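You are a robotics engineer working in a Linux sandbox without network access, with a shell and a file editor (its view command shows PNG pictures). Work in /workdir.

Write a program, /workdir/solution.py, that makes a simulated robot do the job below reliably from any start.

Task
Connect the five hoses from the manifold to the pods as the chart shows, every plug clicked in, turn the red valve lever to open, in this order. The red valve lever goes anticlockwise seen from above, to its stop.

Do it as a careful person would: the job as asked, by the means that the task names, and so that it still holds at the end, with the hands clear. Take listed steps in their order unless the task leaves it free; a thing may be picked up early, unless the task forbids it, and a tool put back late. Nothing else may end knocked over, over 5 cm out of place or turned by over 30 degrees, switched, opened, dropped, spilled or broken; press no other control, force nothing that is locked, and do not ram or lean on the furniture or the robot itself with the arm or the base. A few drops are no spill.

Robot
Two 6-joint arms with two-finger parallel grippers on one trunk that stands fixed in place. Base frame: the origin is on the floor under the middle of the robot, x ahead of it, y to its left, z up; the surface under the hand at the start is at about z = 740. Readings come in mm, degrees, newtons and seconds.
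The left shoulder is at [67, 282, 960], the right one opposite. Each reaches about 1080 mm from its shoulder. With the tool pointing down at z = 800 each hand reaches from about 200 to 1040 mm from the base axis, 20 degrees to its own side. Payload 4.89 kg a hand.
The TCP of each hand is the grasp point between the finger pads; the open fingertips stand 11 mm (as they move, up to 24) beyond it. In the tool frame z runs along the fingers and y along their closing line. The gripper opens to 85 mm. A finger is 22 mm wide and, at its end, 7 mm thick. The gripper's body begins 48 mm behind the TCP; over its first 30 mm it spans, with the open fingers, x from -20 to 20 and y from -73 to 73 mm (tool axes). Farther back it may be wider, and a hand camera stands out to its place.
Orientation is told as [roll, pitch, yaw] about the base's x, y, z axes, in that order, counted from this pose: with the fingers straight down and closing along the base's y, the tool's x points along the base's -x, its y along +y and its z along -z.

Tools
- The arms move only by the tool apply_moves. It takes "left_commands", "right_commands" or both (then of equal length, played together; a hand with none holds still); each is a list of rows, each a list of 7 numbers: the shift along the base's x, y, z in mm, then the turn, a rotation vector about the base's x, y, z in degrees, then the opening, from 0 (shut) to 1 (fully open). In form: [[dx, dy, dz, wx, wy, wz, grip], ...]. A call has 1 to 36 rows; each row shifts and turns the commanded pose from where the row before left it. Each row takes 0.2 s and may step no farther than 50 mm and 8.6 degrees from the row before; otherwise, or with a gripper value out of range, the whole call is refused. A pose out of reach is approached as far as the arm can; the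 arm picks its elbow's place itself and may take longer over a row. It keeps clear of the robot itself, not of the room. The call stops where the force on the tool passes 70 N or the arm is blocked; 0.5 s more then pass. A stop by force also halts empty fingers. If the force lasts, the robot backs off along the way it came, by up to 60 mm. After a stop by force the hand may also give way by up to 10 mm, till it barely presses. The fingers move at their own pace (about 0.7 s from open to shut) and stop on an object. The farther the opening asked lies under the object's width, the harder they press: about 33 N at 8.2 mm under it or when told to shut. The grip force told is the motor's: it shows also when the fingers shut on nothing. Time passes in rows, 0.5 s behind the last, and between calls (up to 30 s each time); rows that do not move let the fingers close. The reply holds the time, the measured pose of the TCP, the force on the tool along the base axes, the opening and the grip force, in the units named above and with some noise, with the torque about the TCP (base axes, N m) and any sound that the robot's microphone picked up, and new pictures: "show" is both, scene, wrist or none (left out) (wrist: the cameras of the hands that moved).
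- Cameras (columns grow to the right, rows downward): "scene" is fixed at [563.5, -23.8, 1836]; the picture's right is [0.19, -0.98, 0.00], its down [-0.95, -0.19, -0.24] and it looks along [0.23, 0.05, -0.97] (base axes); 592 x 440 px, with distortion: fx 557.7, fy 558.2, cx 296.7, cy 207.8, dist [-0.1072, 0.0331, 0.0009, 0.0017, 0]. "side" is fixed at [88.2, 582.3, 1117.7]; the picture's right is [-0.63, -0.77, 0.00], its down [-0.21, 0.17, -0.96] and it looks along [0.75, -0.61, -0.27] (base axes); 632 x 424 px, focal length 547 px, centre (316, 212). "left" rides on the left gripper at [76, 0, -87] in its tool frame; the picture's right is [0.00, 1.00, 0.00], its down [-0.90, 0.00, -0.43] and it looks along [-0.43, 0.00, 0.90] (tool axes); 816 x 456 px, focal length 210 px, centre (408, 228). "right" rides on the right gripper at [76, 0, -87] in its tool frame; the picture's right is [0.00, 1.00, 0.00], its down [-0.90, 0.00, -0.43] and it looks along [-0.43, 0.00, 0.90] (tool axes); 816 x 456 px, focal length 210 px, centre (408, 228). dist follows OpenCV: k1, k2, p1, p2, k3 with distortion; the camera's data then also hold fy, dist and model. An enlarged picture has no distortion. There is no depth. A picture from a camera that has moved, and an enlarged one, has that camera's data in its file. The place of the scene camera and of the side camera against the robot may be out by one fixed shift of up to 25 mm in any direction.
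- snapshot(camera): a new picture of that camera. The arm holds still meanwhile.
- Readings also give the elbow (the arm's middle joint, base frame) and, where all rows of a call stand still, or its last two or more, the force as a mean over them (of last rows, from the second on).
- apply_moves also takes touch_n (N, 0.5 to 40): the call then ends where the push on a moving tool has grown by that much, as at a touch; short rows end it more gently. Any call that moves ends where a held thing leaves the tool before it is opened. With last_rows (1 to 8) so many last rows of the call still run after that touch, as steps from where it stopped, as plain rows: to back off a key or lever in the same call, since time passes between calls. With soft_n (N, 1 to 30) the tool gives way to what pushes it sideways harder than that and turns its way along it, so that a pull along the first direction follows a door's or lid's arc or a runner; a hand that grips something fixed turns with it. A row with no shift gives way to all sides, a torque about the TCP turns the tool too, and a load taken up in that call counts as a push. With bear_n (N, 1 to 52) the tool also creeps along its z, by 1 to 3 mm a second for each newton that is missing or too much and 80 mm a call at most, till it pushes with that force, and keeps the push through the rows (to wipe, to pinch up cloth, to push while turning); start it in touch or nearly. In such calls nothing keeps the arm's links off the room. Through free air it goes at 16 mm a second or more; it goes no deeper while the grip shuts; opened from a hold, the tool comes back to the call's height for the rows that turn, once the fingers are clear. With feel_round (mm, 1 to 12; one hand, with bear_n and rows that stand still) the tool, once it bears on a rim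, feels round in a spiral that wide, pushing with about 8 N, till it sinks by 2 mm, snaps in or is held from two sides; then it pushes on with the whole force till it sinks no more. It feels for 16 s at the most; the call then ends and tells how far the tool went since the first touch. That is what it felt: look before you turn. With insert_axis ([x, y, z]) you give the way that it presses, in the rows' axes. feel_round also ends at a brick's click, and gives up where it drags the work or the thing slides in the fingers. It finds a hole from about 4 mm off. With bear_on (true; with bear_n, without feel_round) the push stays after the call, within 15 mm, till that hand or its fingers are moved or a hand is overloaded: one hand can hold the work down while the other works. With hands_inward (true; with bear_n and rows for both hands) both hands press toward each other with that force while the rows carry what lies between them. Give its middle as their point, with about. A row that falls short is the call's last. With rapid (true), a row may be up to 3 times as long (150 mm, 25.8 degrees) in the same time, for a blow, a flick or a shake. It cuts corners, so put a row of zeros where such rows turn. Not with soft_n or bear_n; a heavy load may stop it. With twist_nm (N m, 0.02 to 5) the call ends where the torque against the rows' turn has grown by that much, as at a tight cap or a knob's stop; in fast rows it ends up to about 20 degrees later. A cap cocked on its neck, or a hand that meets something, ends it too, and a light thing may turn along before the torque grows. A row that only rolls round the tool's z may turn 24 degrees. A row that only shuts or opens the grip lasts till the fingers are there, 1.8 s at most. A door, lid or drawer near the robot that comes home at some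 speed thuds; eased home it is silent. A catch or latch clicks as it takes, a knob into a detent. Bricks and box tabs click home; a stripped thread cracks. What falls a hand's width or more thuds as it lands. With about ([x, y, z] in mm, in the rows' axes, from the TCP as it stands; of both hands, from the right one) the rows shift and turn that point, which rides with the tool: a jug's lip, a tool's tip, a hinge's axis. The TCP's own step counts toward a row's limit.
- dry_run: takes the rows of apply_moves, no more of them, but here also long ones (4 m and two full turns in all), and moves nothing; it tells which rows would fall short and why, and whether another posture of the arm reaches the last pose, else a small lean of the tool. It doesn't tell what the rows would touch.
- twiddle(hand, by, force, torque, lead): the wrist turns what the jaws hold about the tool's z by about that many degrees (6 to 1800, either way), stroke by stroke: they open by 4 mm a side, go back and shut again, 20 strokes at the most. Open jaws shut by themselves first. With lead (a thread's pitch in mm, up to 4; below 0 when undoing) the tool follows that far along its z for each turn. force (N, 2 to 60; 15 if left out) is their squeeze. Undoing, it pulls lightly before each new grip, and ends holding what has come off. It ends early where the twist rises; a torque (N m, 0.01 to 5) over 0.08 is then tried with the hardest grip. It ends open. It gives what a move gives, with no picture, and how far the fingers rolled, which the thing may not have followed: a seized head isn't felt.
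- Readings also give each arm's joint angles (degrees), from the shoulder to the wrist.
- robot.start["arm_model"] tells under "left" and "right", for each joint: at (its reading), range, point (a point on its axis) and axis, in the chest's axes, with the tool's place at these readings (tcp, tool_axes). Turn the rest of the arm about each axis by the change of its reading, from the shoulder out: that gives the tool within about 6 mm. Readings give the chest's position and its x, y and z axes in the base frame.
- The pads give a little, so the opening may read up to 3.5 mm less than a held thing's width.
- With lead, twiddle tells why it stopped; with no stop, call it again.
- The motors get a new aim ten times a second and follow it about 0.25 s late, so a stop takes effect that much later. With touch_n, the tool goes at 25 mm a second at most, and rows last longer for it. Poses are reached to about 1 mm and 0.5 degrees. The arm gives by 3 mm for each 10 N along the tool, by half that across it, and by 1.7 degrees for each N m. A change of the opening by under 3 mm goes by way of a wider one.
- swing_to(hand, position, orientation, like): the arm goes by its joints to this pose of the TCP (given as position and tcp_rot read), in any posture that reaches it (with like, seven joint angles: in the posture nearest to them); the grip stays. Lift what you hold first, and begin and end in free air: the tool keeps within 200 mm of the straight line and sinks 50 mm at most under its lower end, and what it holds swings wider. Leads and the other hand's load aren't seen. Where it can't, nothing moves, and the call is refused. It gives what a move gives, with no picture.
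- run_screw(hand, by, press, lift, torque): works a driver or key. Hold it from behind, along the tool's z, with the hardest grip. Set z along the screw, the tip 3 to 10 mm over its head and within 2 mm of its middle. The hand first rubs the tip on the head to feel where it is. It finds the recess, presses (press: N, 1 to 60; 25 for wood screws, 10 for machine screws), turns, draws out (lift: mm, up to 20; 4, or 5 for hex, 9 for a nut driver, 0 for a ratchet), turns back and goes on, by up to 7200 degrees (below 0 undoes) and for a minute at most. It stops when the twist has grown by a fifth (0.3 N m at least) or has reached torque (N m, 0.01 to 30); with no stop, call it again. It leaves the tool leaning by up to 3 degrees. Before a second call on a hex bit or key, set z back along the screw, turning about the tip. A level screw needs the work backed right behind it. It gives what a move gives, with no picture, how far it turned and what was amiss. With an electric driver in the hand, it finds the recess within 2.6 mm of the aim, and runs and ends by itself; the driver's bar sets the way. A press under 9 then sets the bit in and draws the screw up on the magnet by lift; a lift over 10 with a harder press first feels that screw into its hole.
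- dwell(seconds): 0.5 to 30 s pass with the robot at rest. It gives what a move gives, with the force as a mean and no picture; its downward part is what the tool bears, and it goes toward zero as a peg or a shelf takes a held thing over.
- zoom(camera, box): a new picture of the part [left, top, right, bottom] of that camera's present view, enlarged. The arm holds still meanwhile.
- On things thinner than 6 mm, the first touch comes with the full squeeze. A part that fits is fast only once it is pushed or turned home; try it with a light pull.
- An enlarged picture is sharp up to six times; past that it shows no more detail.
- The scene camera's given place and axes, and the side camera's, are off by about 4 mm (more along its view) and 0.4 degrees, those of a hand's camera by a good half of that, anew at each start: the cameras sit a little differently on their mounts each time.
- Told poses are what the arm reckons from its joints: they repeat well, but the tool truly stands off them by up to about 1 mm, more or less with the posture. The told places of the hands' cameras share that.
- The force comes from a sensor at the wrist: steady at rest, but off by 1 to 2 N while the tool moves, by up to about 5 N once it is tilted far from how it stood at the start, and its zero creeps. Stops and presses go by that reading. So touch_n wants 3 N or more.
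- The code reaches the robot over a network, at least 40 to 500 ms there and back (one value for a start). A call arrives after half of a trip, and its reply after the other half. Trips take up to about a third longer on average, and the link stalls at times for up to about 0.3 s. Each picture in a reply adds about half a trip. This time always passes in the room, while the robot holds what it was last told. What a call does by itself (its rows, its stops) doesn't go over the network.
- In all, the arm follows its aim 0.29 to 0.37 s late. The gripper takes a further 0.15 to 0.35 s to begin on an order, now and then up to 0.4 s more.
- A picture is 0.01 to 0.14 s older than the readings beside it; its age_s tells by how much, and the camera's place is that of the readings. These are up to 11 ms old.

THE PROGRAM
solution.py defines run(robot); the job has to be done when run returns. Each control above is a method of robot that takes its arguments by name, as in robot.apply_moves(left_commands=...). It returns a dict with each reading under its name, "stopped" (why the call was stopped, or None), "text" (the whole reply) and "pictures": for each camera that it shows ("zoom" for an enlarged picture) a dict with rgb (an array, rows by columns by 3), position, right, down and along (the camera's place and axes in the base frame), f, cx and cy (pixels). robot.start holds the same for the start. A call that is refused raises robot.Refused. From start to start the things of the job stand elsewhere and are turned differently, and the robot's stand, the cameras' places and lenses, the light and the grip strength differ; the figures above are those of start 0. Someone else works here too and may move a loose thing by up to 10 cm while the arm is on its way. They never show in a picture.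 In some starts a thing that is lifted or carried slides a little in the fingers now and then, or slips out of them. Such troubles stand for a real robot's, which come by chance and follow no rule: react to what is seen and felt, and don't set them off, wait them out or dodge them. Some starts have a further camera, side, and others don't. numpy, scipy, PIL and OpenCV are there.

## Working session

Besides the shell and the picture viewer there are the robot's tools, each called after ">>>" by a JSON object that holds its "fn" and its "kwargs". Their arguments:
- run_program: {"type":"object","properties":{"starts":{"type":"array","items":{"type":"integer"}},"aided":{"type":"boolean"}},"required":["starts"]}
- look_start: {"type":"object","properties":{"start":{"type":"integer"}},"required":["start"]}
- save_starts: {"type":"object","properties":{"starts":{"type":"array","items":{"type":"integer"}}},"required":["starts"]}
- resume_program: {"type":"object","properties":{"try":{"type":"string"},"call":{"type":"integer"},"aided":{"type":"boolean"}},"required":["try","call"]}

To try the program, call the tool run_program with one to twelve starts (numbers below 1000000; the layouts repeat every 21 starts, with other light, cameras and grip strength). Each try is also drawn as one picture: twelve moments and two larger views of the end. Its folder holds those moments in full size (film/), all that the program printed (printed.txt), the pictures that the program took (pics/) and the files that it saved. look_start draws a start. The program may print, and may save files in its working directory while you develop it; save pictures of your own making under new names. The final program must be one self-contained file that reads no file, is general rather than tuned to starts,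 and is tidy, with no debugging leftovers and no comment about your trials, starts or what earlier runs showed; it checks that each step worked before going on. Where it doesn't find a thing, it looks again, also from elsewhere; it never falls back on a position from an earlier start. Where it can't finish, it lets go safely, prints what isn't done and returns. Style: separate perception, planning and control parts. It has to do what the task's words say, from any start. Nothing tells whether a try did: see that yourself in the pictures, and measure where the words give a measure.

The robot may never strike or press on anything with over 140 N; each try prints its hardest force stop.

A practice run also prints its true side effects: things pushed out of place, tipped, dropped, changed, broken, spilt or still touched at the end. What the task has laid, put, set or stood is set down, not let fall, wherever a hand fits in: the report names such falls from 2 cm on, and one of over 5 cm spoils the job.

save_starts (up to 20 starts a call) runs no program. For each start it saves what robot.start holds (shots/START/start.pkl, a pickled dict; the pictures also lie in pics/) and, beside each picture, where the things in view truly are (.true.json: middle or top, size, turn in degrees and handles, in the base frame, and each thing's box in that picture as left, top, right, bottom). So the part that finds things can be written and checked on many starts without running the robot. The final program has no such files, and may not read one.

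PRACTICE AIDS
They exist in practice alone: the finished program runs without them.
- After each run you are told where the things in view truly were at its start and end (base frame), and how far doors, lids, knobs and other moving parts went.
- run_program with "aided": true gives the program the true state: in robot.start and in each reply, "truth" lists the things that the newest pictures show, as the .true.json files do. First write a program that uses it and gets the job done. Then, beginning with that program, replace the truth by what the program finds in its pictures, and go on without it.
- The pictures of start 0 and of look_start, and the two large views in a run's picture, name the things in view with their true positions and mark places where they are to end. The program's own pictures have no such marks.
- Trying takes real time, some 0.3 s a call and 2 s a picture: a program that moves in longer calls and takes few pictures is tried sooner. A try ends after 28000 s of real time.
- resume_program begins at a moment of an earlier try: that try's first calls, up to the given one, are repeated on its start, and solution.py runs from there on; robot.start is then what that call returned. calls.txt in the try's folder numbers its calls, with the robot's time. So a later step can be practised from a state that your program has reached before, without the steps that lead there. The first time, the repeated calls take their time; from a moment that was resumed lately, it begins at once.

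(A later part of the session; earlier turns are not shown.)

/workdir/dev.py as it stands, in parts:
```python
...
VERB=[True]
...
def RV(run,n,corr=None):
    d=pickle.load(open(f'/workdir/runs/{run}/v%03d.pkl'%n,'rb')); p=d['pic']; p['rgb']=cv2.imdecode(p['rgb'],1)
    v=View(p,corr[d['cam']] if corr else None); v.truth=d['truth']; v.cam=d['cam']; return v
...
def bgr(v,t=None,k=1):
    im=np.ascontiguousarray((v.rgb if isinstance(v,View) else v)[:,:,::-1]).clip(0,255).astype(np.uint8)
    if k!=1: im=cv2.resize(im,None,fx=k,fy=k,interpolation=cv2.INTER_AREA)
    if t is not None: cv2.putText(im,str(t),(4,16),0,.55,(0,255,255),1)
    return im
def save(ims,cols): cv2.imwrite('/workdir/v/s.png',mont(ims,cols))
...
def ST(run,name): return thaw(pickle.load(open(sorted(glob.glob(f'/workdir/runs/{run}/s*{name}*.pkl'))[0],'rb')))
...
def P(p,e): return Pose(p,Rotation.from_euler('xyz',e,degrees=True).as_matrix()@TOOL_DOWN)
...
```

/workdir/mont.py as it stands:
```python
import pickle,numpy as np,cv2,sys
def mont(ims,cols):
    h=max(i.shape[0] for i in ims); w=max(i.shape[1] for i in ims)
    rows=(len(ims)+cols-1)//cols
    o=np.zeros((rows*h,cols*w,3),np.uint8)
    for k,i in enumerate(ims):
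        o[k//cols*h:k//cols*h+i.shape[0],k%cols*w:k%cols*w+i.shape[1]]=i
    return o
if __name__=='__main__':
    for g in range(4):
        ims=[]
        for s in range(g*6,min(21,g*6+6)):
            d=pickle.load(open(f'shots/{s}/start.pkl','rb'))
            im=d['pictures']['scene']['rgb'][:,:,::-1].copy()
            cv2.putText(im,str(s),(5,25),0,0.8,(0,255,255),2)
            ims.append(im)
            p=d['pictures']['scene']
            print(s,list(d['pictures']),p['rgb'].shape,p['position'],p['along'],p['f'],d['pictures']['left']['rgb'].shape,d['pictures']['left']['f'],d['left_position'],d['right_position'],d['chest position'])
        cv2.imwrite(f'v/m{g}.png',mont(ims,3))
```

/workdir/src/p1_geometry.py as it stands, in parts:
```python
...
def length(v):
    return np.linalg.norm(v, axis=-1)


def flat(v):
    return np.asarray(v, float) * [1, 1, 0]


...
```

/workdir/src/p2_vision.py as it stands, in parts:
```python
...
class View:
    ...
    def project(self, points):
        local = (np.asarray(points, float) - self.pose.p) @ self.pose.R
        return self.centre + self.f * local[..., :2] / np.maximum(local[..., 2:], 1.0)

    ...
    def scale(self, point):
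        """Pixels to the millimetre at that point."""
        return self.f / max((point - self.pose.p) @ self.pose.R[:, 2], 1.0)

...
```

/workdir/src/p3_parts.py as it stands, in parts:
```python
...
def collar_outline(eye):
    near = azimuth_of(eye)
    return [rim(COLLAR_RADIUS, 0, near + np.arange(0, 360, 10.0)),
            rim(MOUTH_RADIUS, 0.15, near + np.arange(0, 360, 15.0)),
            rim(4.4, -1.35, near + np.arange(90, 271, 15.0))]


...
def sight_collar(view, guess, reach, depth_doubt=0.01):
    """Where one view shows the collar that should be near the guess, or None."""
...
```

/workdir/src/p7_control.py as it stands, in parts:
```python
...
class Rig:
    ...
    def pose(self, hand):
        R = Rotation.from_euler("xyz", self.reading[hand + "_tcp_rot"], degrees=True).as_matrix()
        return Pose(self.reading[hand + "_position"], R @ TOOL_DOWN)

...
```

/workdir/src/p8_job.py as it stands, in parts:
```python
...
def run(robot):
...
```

```bash
cd /workdir && python3 - <<'EOF'
from dev import *
import re
for f in sorted(glob.glob('runs/032*/log.txt')):
    out={'L':[],'R':[]}; run=f.split('/')[1]; rig,site,links=ST(run,'known')
    for l in open(f):
        m=re.search(r'hold=\[(.*?)\]\^',l)
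        if m: mh=np.array(m.group(1).split(),float)
        m=re.search(r"'touch_n': 5\} ([LR]) (\[.*?\]) (\[.*?\])",l)
        if m:
            h=m.group(1); tip=P(eval(m.group(2)),eval(m.group(3)))(mh); S=site.sockets['left' if h=='L' else 'right']; s=S[length(S-tip).argmin()]
            out[h].append('%.1f'%(s[2]-tip[2]))
        m=re.search(r'first touch: (\[.*?\])',l)
        if m: out[h][-1]+='(%.1f)'%length(flat(np.array(eval(m.group(1)))))
    print(run[-3:],' '.join(out['L']),'|',' '.join(out['R']))
EOF
```

```text
119 0.7(1.3) 5.3 1.6(1.8) -0.5(1.8) 0.9(1.7) | 0.3(0.7) 4.6 3.8(3.6) 0.7(0.3) 0.2(0.9)
t42 1.9(1.4) -1.6(1.2) -1.5(5.8) -1.6(6.2) 2.8(3.0) -1.6(5.7) 0.5(0.8) | 6.7 6.3 5.9 4.3 6.3
t43 4.2 4.6 5.2 4.2 3.0(1.3) | 6.7 6.6 5.1 4.7 4.9
t46 3.7 3.7 5.0 6.7 0.0(1.5) | 3.0 -0.5(4.3) 4.3 3.1 4.4
t49 4.7 -0.9(2.7) -2.6(1.0) -2.7(5.7) -1.3(0.9) -1.8(6.2) -2.0(6.0) | 6.6 6.2 5.3 -0.1(0.9) 5.8
t52 4.3 5.3 4.2 6.2 3.9 | 0.9(2.4) 5.4 4.1(5.0) 4.2(4.3) 5.6
t60 4.4 3.7 4.3 5.8 4.0 | 1.0(4.4) 6.1 4.4 4.4 5.1
t98 0.3(1.7) 4.3 1.8(0.6) 4.6 | 6.2 5.5 2.4(4.8) 2.1(2.0)
```

```bash
cd /workdir && python3 - <<'EOF'
from dev import *
VERB[0]=False
ims=[]
for run,n,s in (('032_start42',191,[899.94,52.29,785.44]),('032_start49',247,[728.07,-128.9,784.09]),('032_start49',382,[790.44,-64.44,784.34])):
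    rig,site,links=ST(run,'known'); v=RV(run,n,rig.correction); c=sight_collar(v,np.array(s),6)
    S=520; px=v.project(c); k=S/(22*v.scale(c)); M=np.array([[k,0,S/2-k*px[0]],[0,k,200-k*px[1]]])
    im=cv2.warpAffine(bgr(255*(v.rgb/110)**.7),M,(S,360),flags=cv2.INTER_CUBIC)
    for q in v.project(c+np.vstack([a for a,b in collar_outline(v.pose.p-c)])): cv2.circle(im,tuple(int(a) for a in np.round((M@[*q,1])*16)),16,(255,0,255),-1,cv2.LINE_AA,4)
    ims.append(im)
save(ims,3)
EOF
```

```text
(no output)
```

View /workdir/v/s.png

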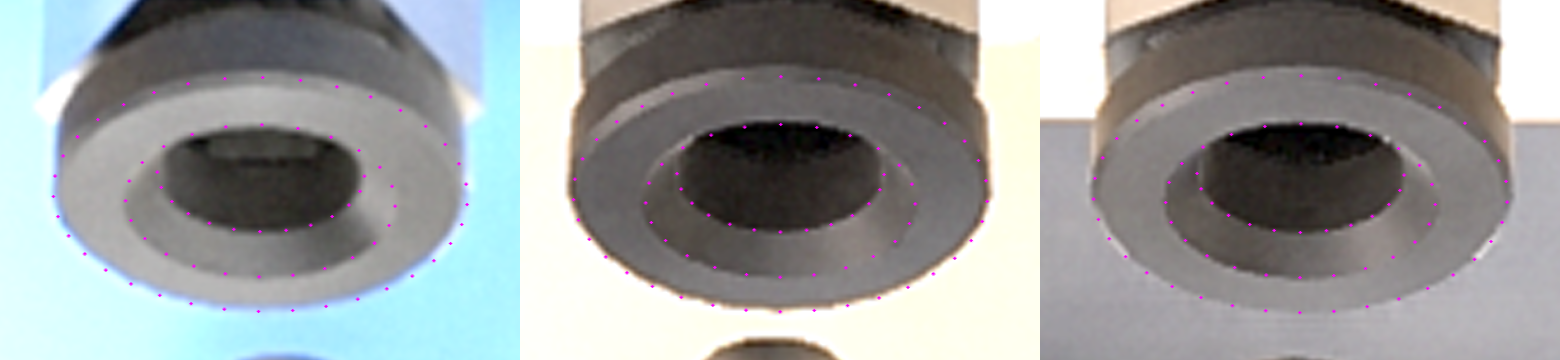

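```bash
cd /workdir && wc -l src/*.py && cat src/p8_job.py
```

```text
   48 src/dbg.py
  100 src/p1_geometry.py
  194 src/p2_vision.py
  213 src/p3_parts.py
  291 src/p4_scene.py
  189 src/p5_arm.py
  318 src/p6_plan.py
  111 src/p7_control.py
  569 src/p8_job.py
 2033 total

# ======================================================================================
# Control: looking round
# ======================================================================================


def visit(rig, hand, target, azimuth, lean, distance):
    """Takes the hand's camera to a viewpoint; tells whether that could be done."""
    pose, openings = viewpoint(rig.camera(hand), target, azimuth, lean, distance), rig.openings()
    if min(rig.room.clearance({**rig.poses(), hand: pose}, openings, [hand]),
           rig.room.hose_clearance(hand, pose, openings[hand])) < 8:
        return False
    try:
        rig.travel({hand: pose})
    except NoWay:
        return False
    return True


def tour(rig, hand, target, ways, zoom):
    """Yields a picture of the target from each viewpoint (azimuth, lean, distance) that can be reached."""
    for way in ways:
        if visit(rig, hand, target, *way):
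            yield rig.look(hand, target, zoom)


def park(rig, hand):
    """Takes a hand out of the other's way."""
    if length(rig.pose(hand).p - parking(hand).p) > 20:
        try:
            rig.travel({hand: parking(hand)})
        except Trouble:
            rig.swing_free(hand, parking(hand).p)


def survey(rig):
    """Finds the manifold, the pods and the lever."""
    for hand, x, y in (("left", 770, 0), ("right", 770, -130), ("left", 770, 130), ("right", 840, 0)):
        park(rig, OTHER[hand])
        for view in tour(rig, hand, np.array([x, y, TABLE_Z]), [(180, 20, 436)], 1.8):
            manifold = find_manifold(view)
            sockets = manifold and find_sockets(view, manifold)
            grip = manifold and find_lever(view, manifold)
            if sockets and grip:
                return lay_out(*sockets, grip)
    raise Trouble("the manifold, the pods or the lever cannot be found")


def study_chart(rig, site):
    """Finds and reads the chart; returns its box, its lines and its labels."""
    for hand, y, lean, distance in (("left", 0, 48, 380), ("left", 120, 52, 460), ("right", -120, 52, 460),
                                    ("right", 0, 60, 420)):
        park(rig, OTHER[hand])
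        for view in tour(rig, hand, site.manifold([80, y, 90]), [(180, lean, distance)], 1.7):
            sheet = find_chart(view, site.manifold)
            content = sheet and read_chart(view, *sheet)
            if content:
                return chart_box(*sheet), *content
    raise Trouble("the chart cannot be read")


def close_ups(rig, hand, places):
    """Enlarged pictures of the places that the hand's camera sees well from where it is, by their index."""
    eye, views = rig.pose(hand) @ rig.camera(hand), {}
    for index, place in enumerate(places):
        right, down, depth = eye.inverse()(place)
        if angle_between(eye.p - place, Z) < 66 and abs(right) < 1.1 * depth and -depth < down < 0.05 * depth:
            taken = [view for view in views.values() if view.shows(place, 22 * view.scale(place)) and view.scale(place) > 3]
            views[index] = taken[0] if taken else rig.look(hand, place, min(depth / 55, 6))
    return views


def calibrate(rig, site, hand):
    """Measures the sockets, and how the hand's camera sits on its mount, from several sides."""
    side, stations = SIDE[hand], []
    ways = [(-68, 0, 180, 48, 270), (-50, 0, 180, 8, 380), (-55, -70, -125, 25, 210), (-18, 100, 80, 30, 210),
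            (-45, 10, 150, 4, 280), (-55, 0, 180, 25, 300), (-20, 40, 100, 20, 300)]
    park(rig, OTHER[hand])
    for x, out, azimuth, lean, distance in ways:
        if visit(rig, hand, site.sockets[hand].mean(0) + (x, side * out, 0), side * azimuth, lean, distance):
            stations.append(close_ups(rig, hand, site.sockets[hand]))
        if len(stations) < 4:
            continue
        pictures = [(view, index) for station in stations for index, view in station.items()]
        for reach in (9, 5):
            sighted = [(view, index, sight_collar(view, site.sockets[hand][index], reach)) for view, index in pictures]
            sighted = [(view, index, view.project(place)) for view, index, place in sighted if place is not None]
            rig.correction[hand], site.sockets[hand], spread = adjust_bundle(sighted, site.sockets[hand], 0.05)
            for view, _ in pictures:
                view.pose = view.told @ rig.correction[hand]
        counts = np.bincount([index for _, index, _ in sighted], minlength=len(site.sockets[hand]))
        debug("calibrate", counts=counts, spread=spread, fix=rig.correction[hand], turn=turn_vector(rig.correction[hand].R), sockets=site.sockets[hand].T)
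        if counts.min() >= 2 and spread < 0.3:
            return
    raise Trouble(f"the {hand} hand cannot make out all the sockets")


def study_labels(rig, site):
    """Reads the labels of the ports and of the pods."""
    for hand, lean, distance in (("right", 48, 270), ("left", 48, 270), ("right", 40, 340), ("left", 40, 340)):
        park(rig, OTHER[hand])
        ports = site.sockets[hand][:5]
        for view in tour(rig, hand, site.sockets[hand].mean(0) - 68 * X, [(180, lean, distance)], 1.8):
            return (read_numerals(rig.look(hand, ports[2], 3.6), site.manifold, ports),
                    read_letters(view, site.manifold, site.pods))
    raise Trouble("the labels cannot be seen")


def get_to_know(rig):
    """Returns the site and the links that the chart asks for."""
    site = survey(rig)
    rig.room.solids = site.boxes()
    chart, lines, *labels = study_chart(rig, site)
    rig.room.solids.append(chart)
    rough = site.sockets["left"]
    calibrate(rig, site, "left")
    site.sockets["right"] = site.sockets["left"]
    calibrate(rig, site, "right")
    site.shift(flat(np.mean(site.sockets["left"] - rough, 0)))
    rig.room.solids = site.boxes() + [chart]
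    ports, pods = map(match_labels, labels, study_labels(rig, site))
    return site, [Link(colour, int(ports[i]), 5 + int(pods[j])) for colour, (i, j) in lines.items()]


# ======================================================================================
# Control: connecting a hose
# ======================================================================================


class HoseJob:
    """One hand picks the hose up, each takes a plug as it hangs, and both plug in together."""

    def __init__(self, rig, site, link):
        self.rig, self.site, self.link, self.colour = rig, site, link, link.colour
        self.side = None    # the side of the table where the hose was picked up
        self.giver = None   # the hand that has the hose by its tube
        self.shunned = []   # places where the tube could not be taken
        self.ends = {}
        self.holds = {}     # for each hand that holds a plug, its pose in the tool frame
        self.doubtful = []  # hands whose plug has shifted in the fingers
        self.seated = []    # hands whose plug has clicked in
        self.misses = 0     # tries in a row that did not get a plug
        self.twist_limit = 45

    def survey_hose(self, place):
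        """Looks at a place from above and from both sides; returns the hose if it lies there."""
        rig, hand = self.rig, self.site.nearer_hand(place)
        if length(flat(rig.pose(OTHER[hand]).p - place)) < 450:
            park(rig, OTHER[hand])
        tables, lean = [], max(0, length(flat(place)) - 880) / 6
        distance = 400 if abs(place[1] - self.site.manifold.p[1]) < 200 else 340
        for aside, more in ((0, 0), (90, 20), (-90, 20), (0, 35)):
            if len(tables) < 3 and visit(rig, hand, place + aside * Y, 180, lean + more, distance):
                tables.append(TableMap(rig.look(hand, place, 1.8), place, rig.room.solids, (250, 250)))
        return find_hose(tables, self.colour) if len(tables) > 1 else None

    def locate(self):
        """Finds the hose where it lies."""
        rig, site = self.rig, self.site
        for x, out in ((760, 340), (900, 400), (780, 60), (660, 300), (1020, 420)):
            for hand in sorted(HANDS, key=lambda hand: hand != self.side):
                place = site.beside(hand, x, out)
                if abs(rig.pose(OTHER[hand]).p[1] - place[1]) < 450:
                    park(rig, OTHER[hand])
                for view in tour(rig, hand, place, [(180, max(0, x - 780) / 6, 410)], 1.8):
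                    table = TableMap(view, place, rig.room.solids)
                    mask = table.hose(self.colour)
                    hose = mask is not None and self.survey_hose(table.plan.oblong(mask)[0])
                    if hose:
                        return hose
        raise Trouble("the hose cannot be found")

    def pinch(self):
        """Takes the lying hose by its tube, near the bend. Returns the hose as it lay."""
        rig, hose = self.rig, self.locate()
        hand = self.side = self.site.nearer_hand(hose.bend)
        grip = next(tube_grips(hose, rig.room, hand, self.shunned), None)
        if grip is None:
            raise Trouble("no hand fits in where the hose lies")
        pose, opening = grip
        debug("pick", pose=pose, bend=hose.bend, ends=hose.ends, opening=opening)
        place, rig.grip[hand] = pose(FINGERTIP * Z), opening
        rig.travel({hand: pose.shifted(45 * Z)})
        self.shunned.append(place)
        if not still_lies(rig.look(hand, place, 2), self.colour, hose, place):
            raise Trouble("the hose is no longer where it was seen")
        rig.move({hand: pose.shifted(18 * Z)})
        rig.shift(hand, -23 * Z, 7, touch_n=4)
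        if rig.pose(hand).p[2] < pose.p[2] + 3:
            rig.shift(hand, 1.5 * Z, 1)
            rig.open_to(hand, 0)
            if 4 < rig.width(hand) < 8:
                self.giver, self.shunned = hand, []
                return hose
            rig.open_to(hand, opening)
        rig.glide({hand: pose.shifted(60 * Z)})
        raise Trouble("the fingers did not get the tube")

    def plugs_in_view(self, hand, place, known):
        """The hose's plugs that the hand's camera shows hanging near a place, besides the known ones."""
        rig, plugs = self.rig, list(known)
        view = rig.look(hand, place, 2)
        for guess in find_plugs(view, self.colour, place):
            sight = guess(25 * Z) - view.pose.p
            if len(plugs) < 2 and all(angle_between(sight, plug(25 * Z) - view.pose.p) > 4 for plug in plugs):
                plug = measure_plug(rig.look(hand, guess(25 * Z), min(length(sight) / 50, 6)), self.colour, guess)
                if (plug and length(plug.p - place) < 200 and self.site.is_aloft(plug)
                        and all(length(plug(25 * Z) - other(25 * Z)) > 25 for other in plugs)):
                    plugs.append(plug)
        return plugs[len(known):]

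    def spot_plugs(self, hand, near, facing):
        """Finds the free plugs of the hose that the other hand holds, looking from several sides and heights."""
        rig = self.rig
        rig.grip[hand] = PLUG_OPENING
        rig.room.hanging = [tube(near - 20 * Z, near + 170 * Z, radius=50)]
        plugs = [rig.pose(holder) @ hold for holder, hold in self.holds.items()]
        places = (near + rise * Z for lean, distance in ((64, 260), (52, 320))
                  for aside, rise in ((0, 0), (-25, -80), (25, 50), (-50, 0), (50, -80), (-85, 50), (85, 0))
                  if visit(rig, hand, near + rise * Z, facing + SIDE[hand] * aside, lean, distance))
        for index, place in enumerate(itertools.islice(places, 6)):
            plugs += self.plugs_in_view(hand, place, plugs)
            if len(plugs) == 2 or (len(plugs) > len(self.holds) and index > 0):
                middles = [plug(25 * Z) for plug in plugs] + [rig.pose(OTHER[hand])(GRIP_POINT)]
                debug("spot_plugs", near=near, plugs=plugs)
                return [marked(plug, flat(plug(25 * Z) - np.mean(middles[:2], 0))) for plug in plugs[len(self.holds):]]
        raise Trouble("no hanging plug can be seen")

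    def check_hold(self, hand, view=None):
        """Measures anew how a plug sits in the fingers, and tells whether it sits well."""
        rig, guess, hold = self.rig, self.holds[hand], None
        if 11 < rig.width(hand) < 17.5:
            view = view or rig.look(hand, rig.pose(hand)(guess(27 * Z)), 4.6)
            hold = measure_held_plug(view, rig.pose(hand), guess)
        if hold:
            self.holds[hand] = marked(hold, guess.R[:, 0])
        if hold and hold_is_sound(hold):
            return True
        self.doubtful.append(hand)
        return False

    def swivel(self, taker, plugs, wishes):
        """Turns the hanging hose where that makes a plug easier to take. Returns the plugs as they then hang."""
        rig, holder = self.rig, OTHER[taker]
        pose, rig.room.hanging = rig.pose(holder), []
        motions = swivels(rig.room, pose, taker, plugs, *wishes)
        motion = motions[rig.travel_to_any({holder: motion @ pose} for motion in motions)]
        plugs = [motion @ plug for plug in plugs]
        rig.room.hanging = [tube(plug.p, plug(70 * Z), plug(70 * Z) + 60 * Z) for plug in plugs]
        return plugs

    def close_in(self, hand, plugs, wishes):
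        """Brings the open fingers round one of the plugs. Returns its pose in the tool frame."""
        rig = self.rig
        grasps = [grasp[1:] for grasp in plug_grasps(rig.room, rig.poses(), hand, plugs, *wishes)]
        plug, azimuth = grasps[rig.travel_to_any({hand: backed_off(grasping(*grasp), STANDOFF)} for grasp in grasps)]
        debug("close_in", azimuth=azimuth, twist=wrap(azimuth - azimuth_of(plug.R[:, 0]) - self.ends[hand].azimuth + self.ends[hand].outward))
        sightings = []
        for _ in range(6):
            seen = measure_plug(rig.look(hand, plug(25 * Z), 4.6), self.colour, plug)
            if seen is None:
                raise Trouble("a plug was lost from view")
            sightings.append(seen)
            moved, plug = length(seen(25 * Z) - plug(25 * Z)), marked(middle_of_swing(sightings), plug.R[:, 0])
            standoff, grasp = (backed_off(grasping(plug, azimuth), distance) for distance in (STANDOFF, 0))
            stops = [{**rig.poses(), hand: pose} for pose in (rig.pose(hand), standoff, grasp)]
            if not way_is_free(rig.room, stops, rig.openings(), [hand], (-8, -np.inf)):
                raise Trouble("a plug hangs out of reach")
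            if moved < 3:
                break
            if length(standoff.p - rig.pose(hand).p) > 8:
                rig.move({hand: standoff})
        rig.move({hand: grasp})
        return rig.pose(hand).inverse() @ plug

    def take_plug(self, hand, plugs):
        """Takes one of the plugs by its sleeve; after a miss, from farther round, past a bulge of the hose."""
        rig, aside = self.rig, (0, 55, 90)[self.misses % 3]
        wishes = self.ends[hand], aside, not self.holds
        plugs = self.swivel(hand, plugs, wishes)
        self.misses += 1
        self.holds[hand] = self.close_in(hand, plugs, wishes)
        rig.open_to(hand, 0)
        if not self.check_hold(hand):
            self.let_go(hand)
            raise Trouble("a plug did not sit well in the fingers")
        self.misses, self.twist_limit, rig.room.hanging = 0, max(self.twist_limit, aside + 20), []

    def let_go(self, hand, opening=PLUG_OPENING):
        self.holds.pop(hand, None)
        self.doubtful = [other for other in self.doubtful if other != hand]
        self.giver = None if hand == self.giver else self.giver
        self.rig.open_to(hand, opening)
        self.rig.glide({hand: backed_off(self.rig.pose(hand), 70)})

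    def lift(self):
        """Picks the hose up and holds it so that its plugs hang down in front of the other hand."""
        rig, hose = self.rig, self.pinch()
        giver, pick, self.misses = self.giver, rig.pose(self.giver), 0
        self.ends = share_out(self.site, rig.room, self.link, giver)
        for stop in raising(self.site, rig.room, rig.poses(), giver, hose):
            rig.move({giver: stop})
        offers = offerings(self.site, rig.room, giver, pick, hose, self.ends[OTHER[giver]])
        rig.travel_to_any({giver: pose} for pose in offers)
        stash("picked_" + self.colour, self)

    def take_first_plug(self):
        rig, taker = self.rig, OTHER[self.giver]
        near = rig.pose(self.giver)(FINGERTIP * Z) - (HOSE_LENGTH / 2 + 20) * Z
        self.take_plug(taker, self.spot_plugs(taker, near, SIDE[taker] * 110))
        self.let_go(self.giver)

    def take_second_plug(self):
        """Holds the first plug upright and takes the other; offers it anew if it hangs to another side than thought."""
        rig, holder = self.rig, *self.holds
        taker = OTHER[holder]
        for _ in range(2):
            self.check_hold(holder)
            hold, end = self.holds[holder], self.ends[taker]
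            rig.travel_to_any(presentings(self.site, rig.room, self.side, holder, hold, self.ends))
            guess = dangling(rig.pose(holder) @ hold)
            plug, = self.spot_plugs(taker, guess(18 * Z), azimuth_of(guess.R[:, 0]) + end.azimuth - end.outward)
            self.holds[holder] = marked(hold, -plug.R[:, 0] @ rig.pose(holder).R)
            if angle_between(flat(plug.R[:, 0]), flat(guess.R[:, 0])) < 40:
                break
        self.take_plug(taker, [plug])

    def aim(self, hand):
        """Lines a plug up just over its socket, with both measured in one picture."""
        rig, end = self.rig, self.ends[hand]
        view = rig.look(hand, end.socket + 23 * Z, 3.5)
        sound, collar = self.check_hold(hand, view), sight_collar(view, end.socket, 6, 3.0)
        debug("aim", collar=collar, socket=end.socket)
        end.socket = end.socket if collar is None else collar
        pose = holding(self.holds[hand], end.socket + 3 * Z, end.azimuth)
        usable = self.seated and rig.width(hand) > 11 and max(rig.room.arms[hand].extent(rig.pose(hand), pose)) < 20
        if not sound and not usable:
            raise Trouble("a plug has shifted in the fingers")
        rig.move({hand: pose})

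    def depth(self, hand):
        """How far the pin is in its socket."""
        return self.ends[hand].socket[2] - (self.rig.pose(hand) @ self.holds[hand]).p[2]

    def enter(self, hand, careful=False):
        """Puts the pin into the socket as far as the seal, feeling for the way in if it stops on the rim."""
        rig = self.rig
        for _ in range(3):
            if self.depth(hand) > -HOVER / 2:
                rig.shift(hand, (self.depth(hand) + HOVER) * Z, 6, touch_n=15)
            self.aim(hand)
            rig.shift(hand, -11 * Z, 5, touch_n=5)
            if careful or self.depth(hand) < SEAL_DEPTH:
                rig.play({hand: np.zeros((3, 6))}, bear_n=10, feel_round=4, insert_axis=[0, 0, -1])
            debug("enter", depth=self.depth(hand))
            if self.depth(hand) >= SEAL_DEPTH:
                return
        self.doubtful.append(hand)
        raise Trouble("a pin does not find its socket")

    def clicks_in(self, hand, force):
        """Pushes the plug in; tells whether it went home and withstands a light pull."""
        rig = self.rig
        rig.shift(hand, -(16 + force) * Z, 16, touch_n=force)
        clicked, depth = "heard" in rig.reading, self.depth(hand)
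        debug("push", clicked=clicked, depth=depth)
        if not clicked and depth < PIN_LENGTH - 1.5:
            return False
        resisted = rig.shift(hand, 12 * Z, 8, touch_n=7)
        debug("pull", depth=self.depth(hand))
        return resisted and self.depth(hand) > depth - 1.5

    def push_home(self, hand):
        """Pushes the plug in till it clicks; sets it anew where it does not advance."""
        for force in (21, 21, 26, 32, 38):
            if self.clicks_in(hand, force):
                self.seated.append(hand)
                return
            if self.depth(hand) < SEAL_DEPTH + 3:
                self.enter(hand, careful=True)
        self.doubtful.append(hand)
        raise Trouble("a plug does not click in")

    def withdraw(self):
        """Lets go of both plugs and leaves the way the hands came."""
        rig = self.rig
        rig.grip.update(dict.fromkeys(HANDS, 24.0))
        rig.play({hand: np.zeros((2, 6)) for hand in HANDS})
        self.holds = {}
        rig.glide({hand: rig.pose(hand).shifted(45 * heading(self.ends[hand].azimuth) + 50 * Z) for hand in HANDS}, 0.7)
        rig.glide({hand: backed_off(rig.pose(hand), 130) for hand in HANDS})
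        rig.room.arches.append(arch(*(end.socket for end in self.ends.values())))

    def retreat(self, stops):
        """Takes both hands back up, so high that a loose plug hangs clear of the other hoses."""
        rig = self.rig
        for stop in stops[::-1]:
            if any(rig.pose(hand).p[2] < stop[hand].p[2] - 5 and length(rig.pose(hand).p - stop[hand].p) < 150
                   for hand in HANDS):
                rig.glide(stop)
        for rise in (130, 70):
            goals = {hand: rig.pose(hand).shifted(rise * Z) for hand in HANDS}
            if rig.room.clearance(goals, rig.openings()) > 0:
                rig.glide(goals)
                return

    def plug_in(self):
        """Carries both plugs to their sockets and pushes them home."""
        stash("both_" + self.colour, self)
        rig = self.rig
        stops = [dict(zip(HANDS, stop)) for stop in zip(*(self.ends[h].approach(self.holds[h]) for h in HANDS))]
        try:
            for stop in carrying_route(rig.room, rig.poses(), stops[0], rig.openings()) + stops[1:]:
                rig.move(stop)
            for step, hand in itertools.product((self.enter, self.push_home), HANDS):
                step(hand)
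        except Trouble:
            if self.seated:
                self.withdraw()
            else:
                self.retreat(stops)
            raise
        self.withdraw()
        stash("done_" + self.colour, self)

    def free_empty_hands(self):
        for hand in HANDS:
            if self.rig.width(hand) < (11 if hand in self.holds else 3) and self.rig.grip[hand] == 0:
                self.let_go(hand)
        if not self.holds and not self.giver:
            self.rig.room.hanging = []

    def advance(self):
        """Does the step that follows from what the hands hold."""
        self.free_empty_hands()
        twists = {hand: abs(self.ends[hand].twist(hold)) for hand, hold in self.holds.items()}
        debug("step", twists=twists, doubtful=self.doubtful, giver=self.giver)
        if len(self.holds) == 2 and self.doubtful:
            self.let_go(self.doubtful[0])
        elif len(self.holds) == 2 and max(twists.values()) > self.twist_limit:
            self.twist_limit += 15
            self.let_go(max(twists, key=twists.get))
        elif len(self.holds) == 2:
            self.plug_in()
        elif self.holds:
            self.take_second_plug()
        elif self.giver:
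            self.take_first_plug()
        else:
            self.lift()

    def put_down(self):
        """Lays the hose on a free part of the table, plugs first, and takes the hands away."""
        rig = self.rig
        self.free_empty_hands()
        hand, *others = [hand for hand in HANDS if hand == self.giver or hand in self.holds] or [None]
        if hand is None:
            return
        for other in others:
            self.let_go(other)
        rig.room.hanging = []
        park(rig, OTHER[hand])
        ways = list(layings(self.site, rig.room, hand, rig.pose(hand), self.side))
        for stop in ways[rig.travel_to_any({hand: way[0]} for way in ways)][1:]:
            rig.move({hand: stop})
        rig.shift(hand, -LAYING_HEIGHT * Z, 12, touch_n=3)
        self.let_go(hand, FULL_OPENING)

    def connect(self):
        """Works till both plugs are in, starting afresh where a step keeps failing. Tells whether they are."""
        failed = []
        while len(failed) < 70 and sum(failed) < 24:
            try:
                if failed[-3:] == [True] * 3:
                    failed.append(False)
                    self.put_down()
                self.advance()
                failed.append(False)
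            except Trouble as trouble:
                failed.append(True)
                print(f"{self.colour} hose: {trouble}")
                debug("TROUBLE", what=str(trouble))
                stash("trouble_" + self.colour, self)
            if self.seated:
                return len(self.seated) == 2
        self.put_down()
        return False


# ======================================================================================
# Control: the valve, and the whole job
# ======================================================================================


def confirm_links(rig, site, links):
    """Those of the links whose plugs are both seen in their sockets, from one side or another."""
    unseen = {(link.colour, index) for link in links for index in (link.port, link.inlet)}
    for hand in HANDS[::-1]:
        park(rig, OTHER[hand])
        sockets = site.sockets[hand]
        ways = [(SIDE[hand] * azimuth, lean, 380) for azimuth, lean in ((170, 47), (150, 42), (115, 42), (185, 55))]
        for view in tour(rig, hand, sockets.mean(0) - 20 * X, ways, 2.2):
            unseen = {(colour, index) for colour, index in unseen if not plug_stands(view, colour, sockets[index])}
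            debug("confirm", unseen=unseen)
            if not unseen:
                return links
    return [link for link in links if link.colour not in dict(unseen)]


def lever_angle(rig, site, hand):
    """How far the lever stands anticlockwise from where it was found."""
    ways = [(SIDE[hand] * azimuth, lean, 320) for azimuth, lean in ((150, 15), (110, 20), (180, 30))]
    for view in tour(rig, hand, site.lever.p, ways, 2):
        grip = find_lever(view, site.manifold)
        debug("lever", grip=grip and site.lever.inverse()(grip[0]))
        if grip:
            return azimuth_of(site.lever.inverse()(grip[0]))
    raise Trouble("the lever cannot be seen")


def push_lever(rig, site, hand, angle, force):
    """Pushes the lever on from that angle with the shut fingertips; tells whether it met a stop."""
    way = [lever_pose(site.lever, step, SIDE[hand] * 110) for step in np.arange(angle - 27, VALVE_TRAVEL + 15, 4.0)]
    rig.grip[hand] = 0.0
    rig.travel({hand: way[0].shifted(45 * Z)})
    stopped = False
    if not rig.shift(hand, -45 * Z, 9, touch_n=8):
        shifts = np.diff([pose.p for pose in way], axis=0)
        stopped = any(rig.play({hand: np.c_[part, np.zeros_like(part)]}, touch_n=force)
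                      for part in np.array_split(shifts, len(shifts) // 3))
    rig.glide({hand: rig.pose(hand).shifted(10 * site.lever.R[:, 0] + 100 * Z)})
    return stopped


def open_valve(rig, site):
    """Turns the lever to its stop, and looks whether it stays there."""
    hand, angle = site.nearer_hand(site.lever.p), 0
    park(rig, OTHER[hand])
    for force in (15, 22, 30):
        stopped = push_lever(rig, site, hand, angle, force)
        angle = lever_angle(rig, site, hand)
        debug("valve", stopped=stopped, angle=angle)
        if stopped and angle > VALVE_TRAVEL - 8:
            return
    raise Trouble("the lever does not go to its stop")


def work(rig, undone):
    """Does the job, striking each finished part from the list."""
    site, links = get_to_know(rig)
    stash("known", rig, site, links)
    connected = [link for link in working_order(links) if HoseJob(rig, site, link).connect()]
    stash("valve", rig, site, links)
    for link in confirm_links(rig, site, connected):
        undone.remove(f"{link.colour} hose")
    if len(undone) > 1:
        raise Trouble("the valve stays shut while a hose is missing")
    open_valve(rig, site)
    undone.remove("valve")


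def run(robot):
    rig, undone = Rig(robot), [f"{colour} hose" for colour in COLOURS] + ["valve"]
    for step, argument in ((work, undone), (park, "right"), (park, "left")):
        try:
            step(rig, argument)
        except Trouble as trouble:
            print(f"Stopped: {trouble}.")
    print(f"Not done: {', '.join(undone)}." if undone else "All five hoses are connected and the valve is open.")
```

```bash
cd /workdir && cat src/p7_control.py
```

```text
# ======================================================================================
# Control: moves, grips and pictures
# ======================================================================================


class Rig:
    """The robot's controls, with its latest readings."""

    def __init__(self, robot):
        start = robot.start
        self.robot, self.reading = robot, start
        self.room = Room({h: Arm(h, start["arm_model"][h], np.array(start["chest position"])) for h in HANDS})
        self.grip = dict.fromkeys(HANDS, FULL_OPENING)
        self.lens = {hand: View(start["pictures"][hand]) for hand in HANDS}
        self.mount = {hand: self.pose(hand).inverse() @ self.lens[hand].told for hand in HANDS}
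        self.correction = {hand: Pose() for hand in HANDS}

    def pose(self, hand):
        R = Rotation.from_euler("xyz", self.reading[hand + "_tcp_rot"], degrees=True).as_matrix()
        return Pose(self.reading[hand + "_position"], R @ TOOL_DOWN)

    def poses(self):
        return {hand: self.pose(hand) for hand in HANDS}

    def width(self, hand):
        return float(self.reading[hand + "_width"])

    def openings(self):
        return {hand: max(self.width(hand), self.grip[hand]) for hand in HANDS}

    def camera(self, hand):
        """The camera's pose in the tool frame."""
        return self.mount[hand] @ self.correction[hand]

    def command(self, control, **arguments):
        """Calls a control that moves the robot; returns why the call was stopped, or None."""
        try:
            self.reading = control(**arguments)
        except self.robot.Refused as refusal:
            raise NoWay(f"a move was refused ({refusal})") from None
        return self.reading["stopped"]

    def play(self, steps, **options):
        """Plays rows of six figures for each hand."""
        rows = {hand + "_commands": [[*map(float, step), self.grip[hand] / FULL_OPENING] for step in own]
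                for hand, own in steps.items()}
        return self.command(self.robot.apply_moves, **rows, **options)

    def open_to(self, hand, opening):
        self.grip[hand] = opening
        self.play({hand: np.zeros((2, 6))})

    def shift(self, hand, shift, rows, **options):
        """A straight move at an even pace."""
        return self.play({hand: [np.append(shift / rows, np.zeros(3))] * rows}, **options)

    def glide(self, goals, pace=1.0):
        """A straight move that starts and ends gently, so that what hangs does not swing."""
        starts, arms = self.poses(), self.room.arms
        far, turned = np.max([arms[hand].extent(starts[hand], goal) for hand, goal in goals.items()], 0)
        needed = int(max(far / 45, turned / 8) * np.pi / 2) + 1
        if needed > 35:
            halfway = {hand: arms[hand].between(starts[hand], goal, [0.5])[0] for hand, goal in goals.items()}
            return self.glide(halfway, pace) or self.glide(goals, pace)
        count = min(35, int(max(needed, np.sqrt(max(far, 3 * turned)) / 2) / pace) + 1)
        shares = (1 - np.cos(np.linspace(0, np.pi, count + 1))) / 2
        steps = {}
        for hand, goal in goals.items():
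            way = arms[hand].between(starts[hand], goal, [*shares, 1])
            steps[hand] = [np.append(b.p - a.p, turn_vector(b.R @ a.R.T)) for a, b in zip(way, way[1:])]
        return self.play(steps)

    def move(self, goals):
        """A glide that has to arrive."""
        stopped = self.glide(goals)
        if stopped or any(length(self.pose(hand).p - pose.p) > 8 for hand, pose in goals.items()):
            raise Trouble(f"a move fell short ({stopped or 'out of reach'})")

    def travel(self, goals):
        """Goes to the goals by a free route."""
        if any(max(self.room.arms[hand].extent(self.pose(hand), goal)) > 1 for hand, goal in goals.items()):
            for stop in plan_route(self.room, self.poses(), goals, self.openings()):
                self.move(stop)

    def travel_to_any(self, choices):
        """Goes to the first of the goals that can be reached, and tells which it was."""
        for index, goals in enumerate(itertools.islice(choices, 24)):
            try:
                self.travel(goals)
                return index
            except NoWay:
                continue
        raise NoWay("none of the poses can be reached")

    def swing_free(self, hand, place):
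        """Where no route is found: rises over the work and lets the arm find its own way, fingers down."""
        pose = self.pose(hand)
        self.glide({hand: pose.shifted(max(place[2] - pose.p[2], 0) * Z)})
        self.command(self.robot.swing_to, hand=hand, position=list(map(float, place)), orientation=[0, 0, 0],
                     like=list(map(float, self.robot.start[hand + "_joint angles"])))

    def look(self, hand, point, zoom):
        """An enlarged picture from the hand's camera, as nearly centred on the point as it can be."""
        lens = self.lens[hand]
        local = (self.pose(hand) @ self.camera(hand)).inverse()(point)
        size = np.round(lens.size / zoom)
        corner = np.round(np.clip(lens.centre + lens.f * local[:2] / max(local[2], 1) - size / 2, 0, lens.size - size))
        reply = self.robot.zoom(camera=hand, box=[int(v) for v in (*corner, *(corner + size))])
        return View(reply["pictures"]["zoom"], self.correction[hand])
```

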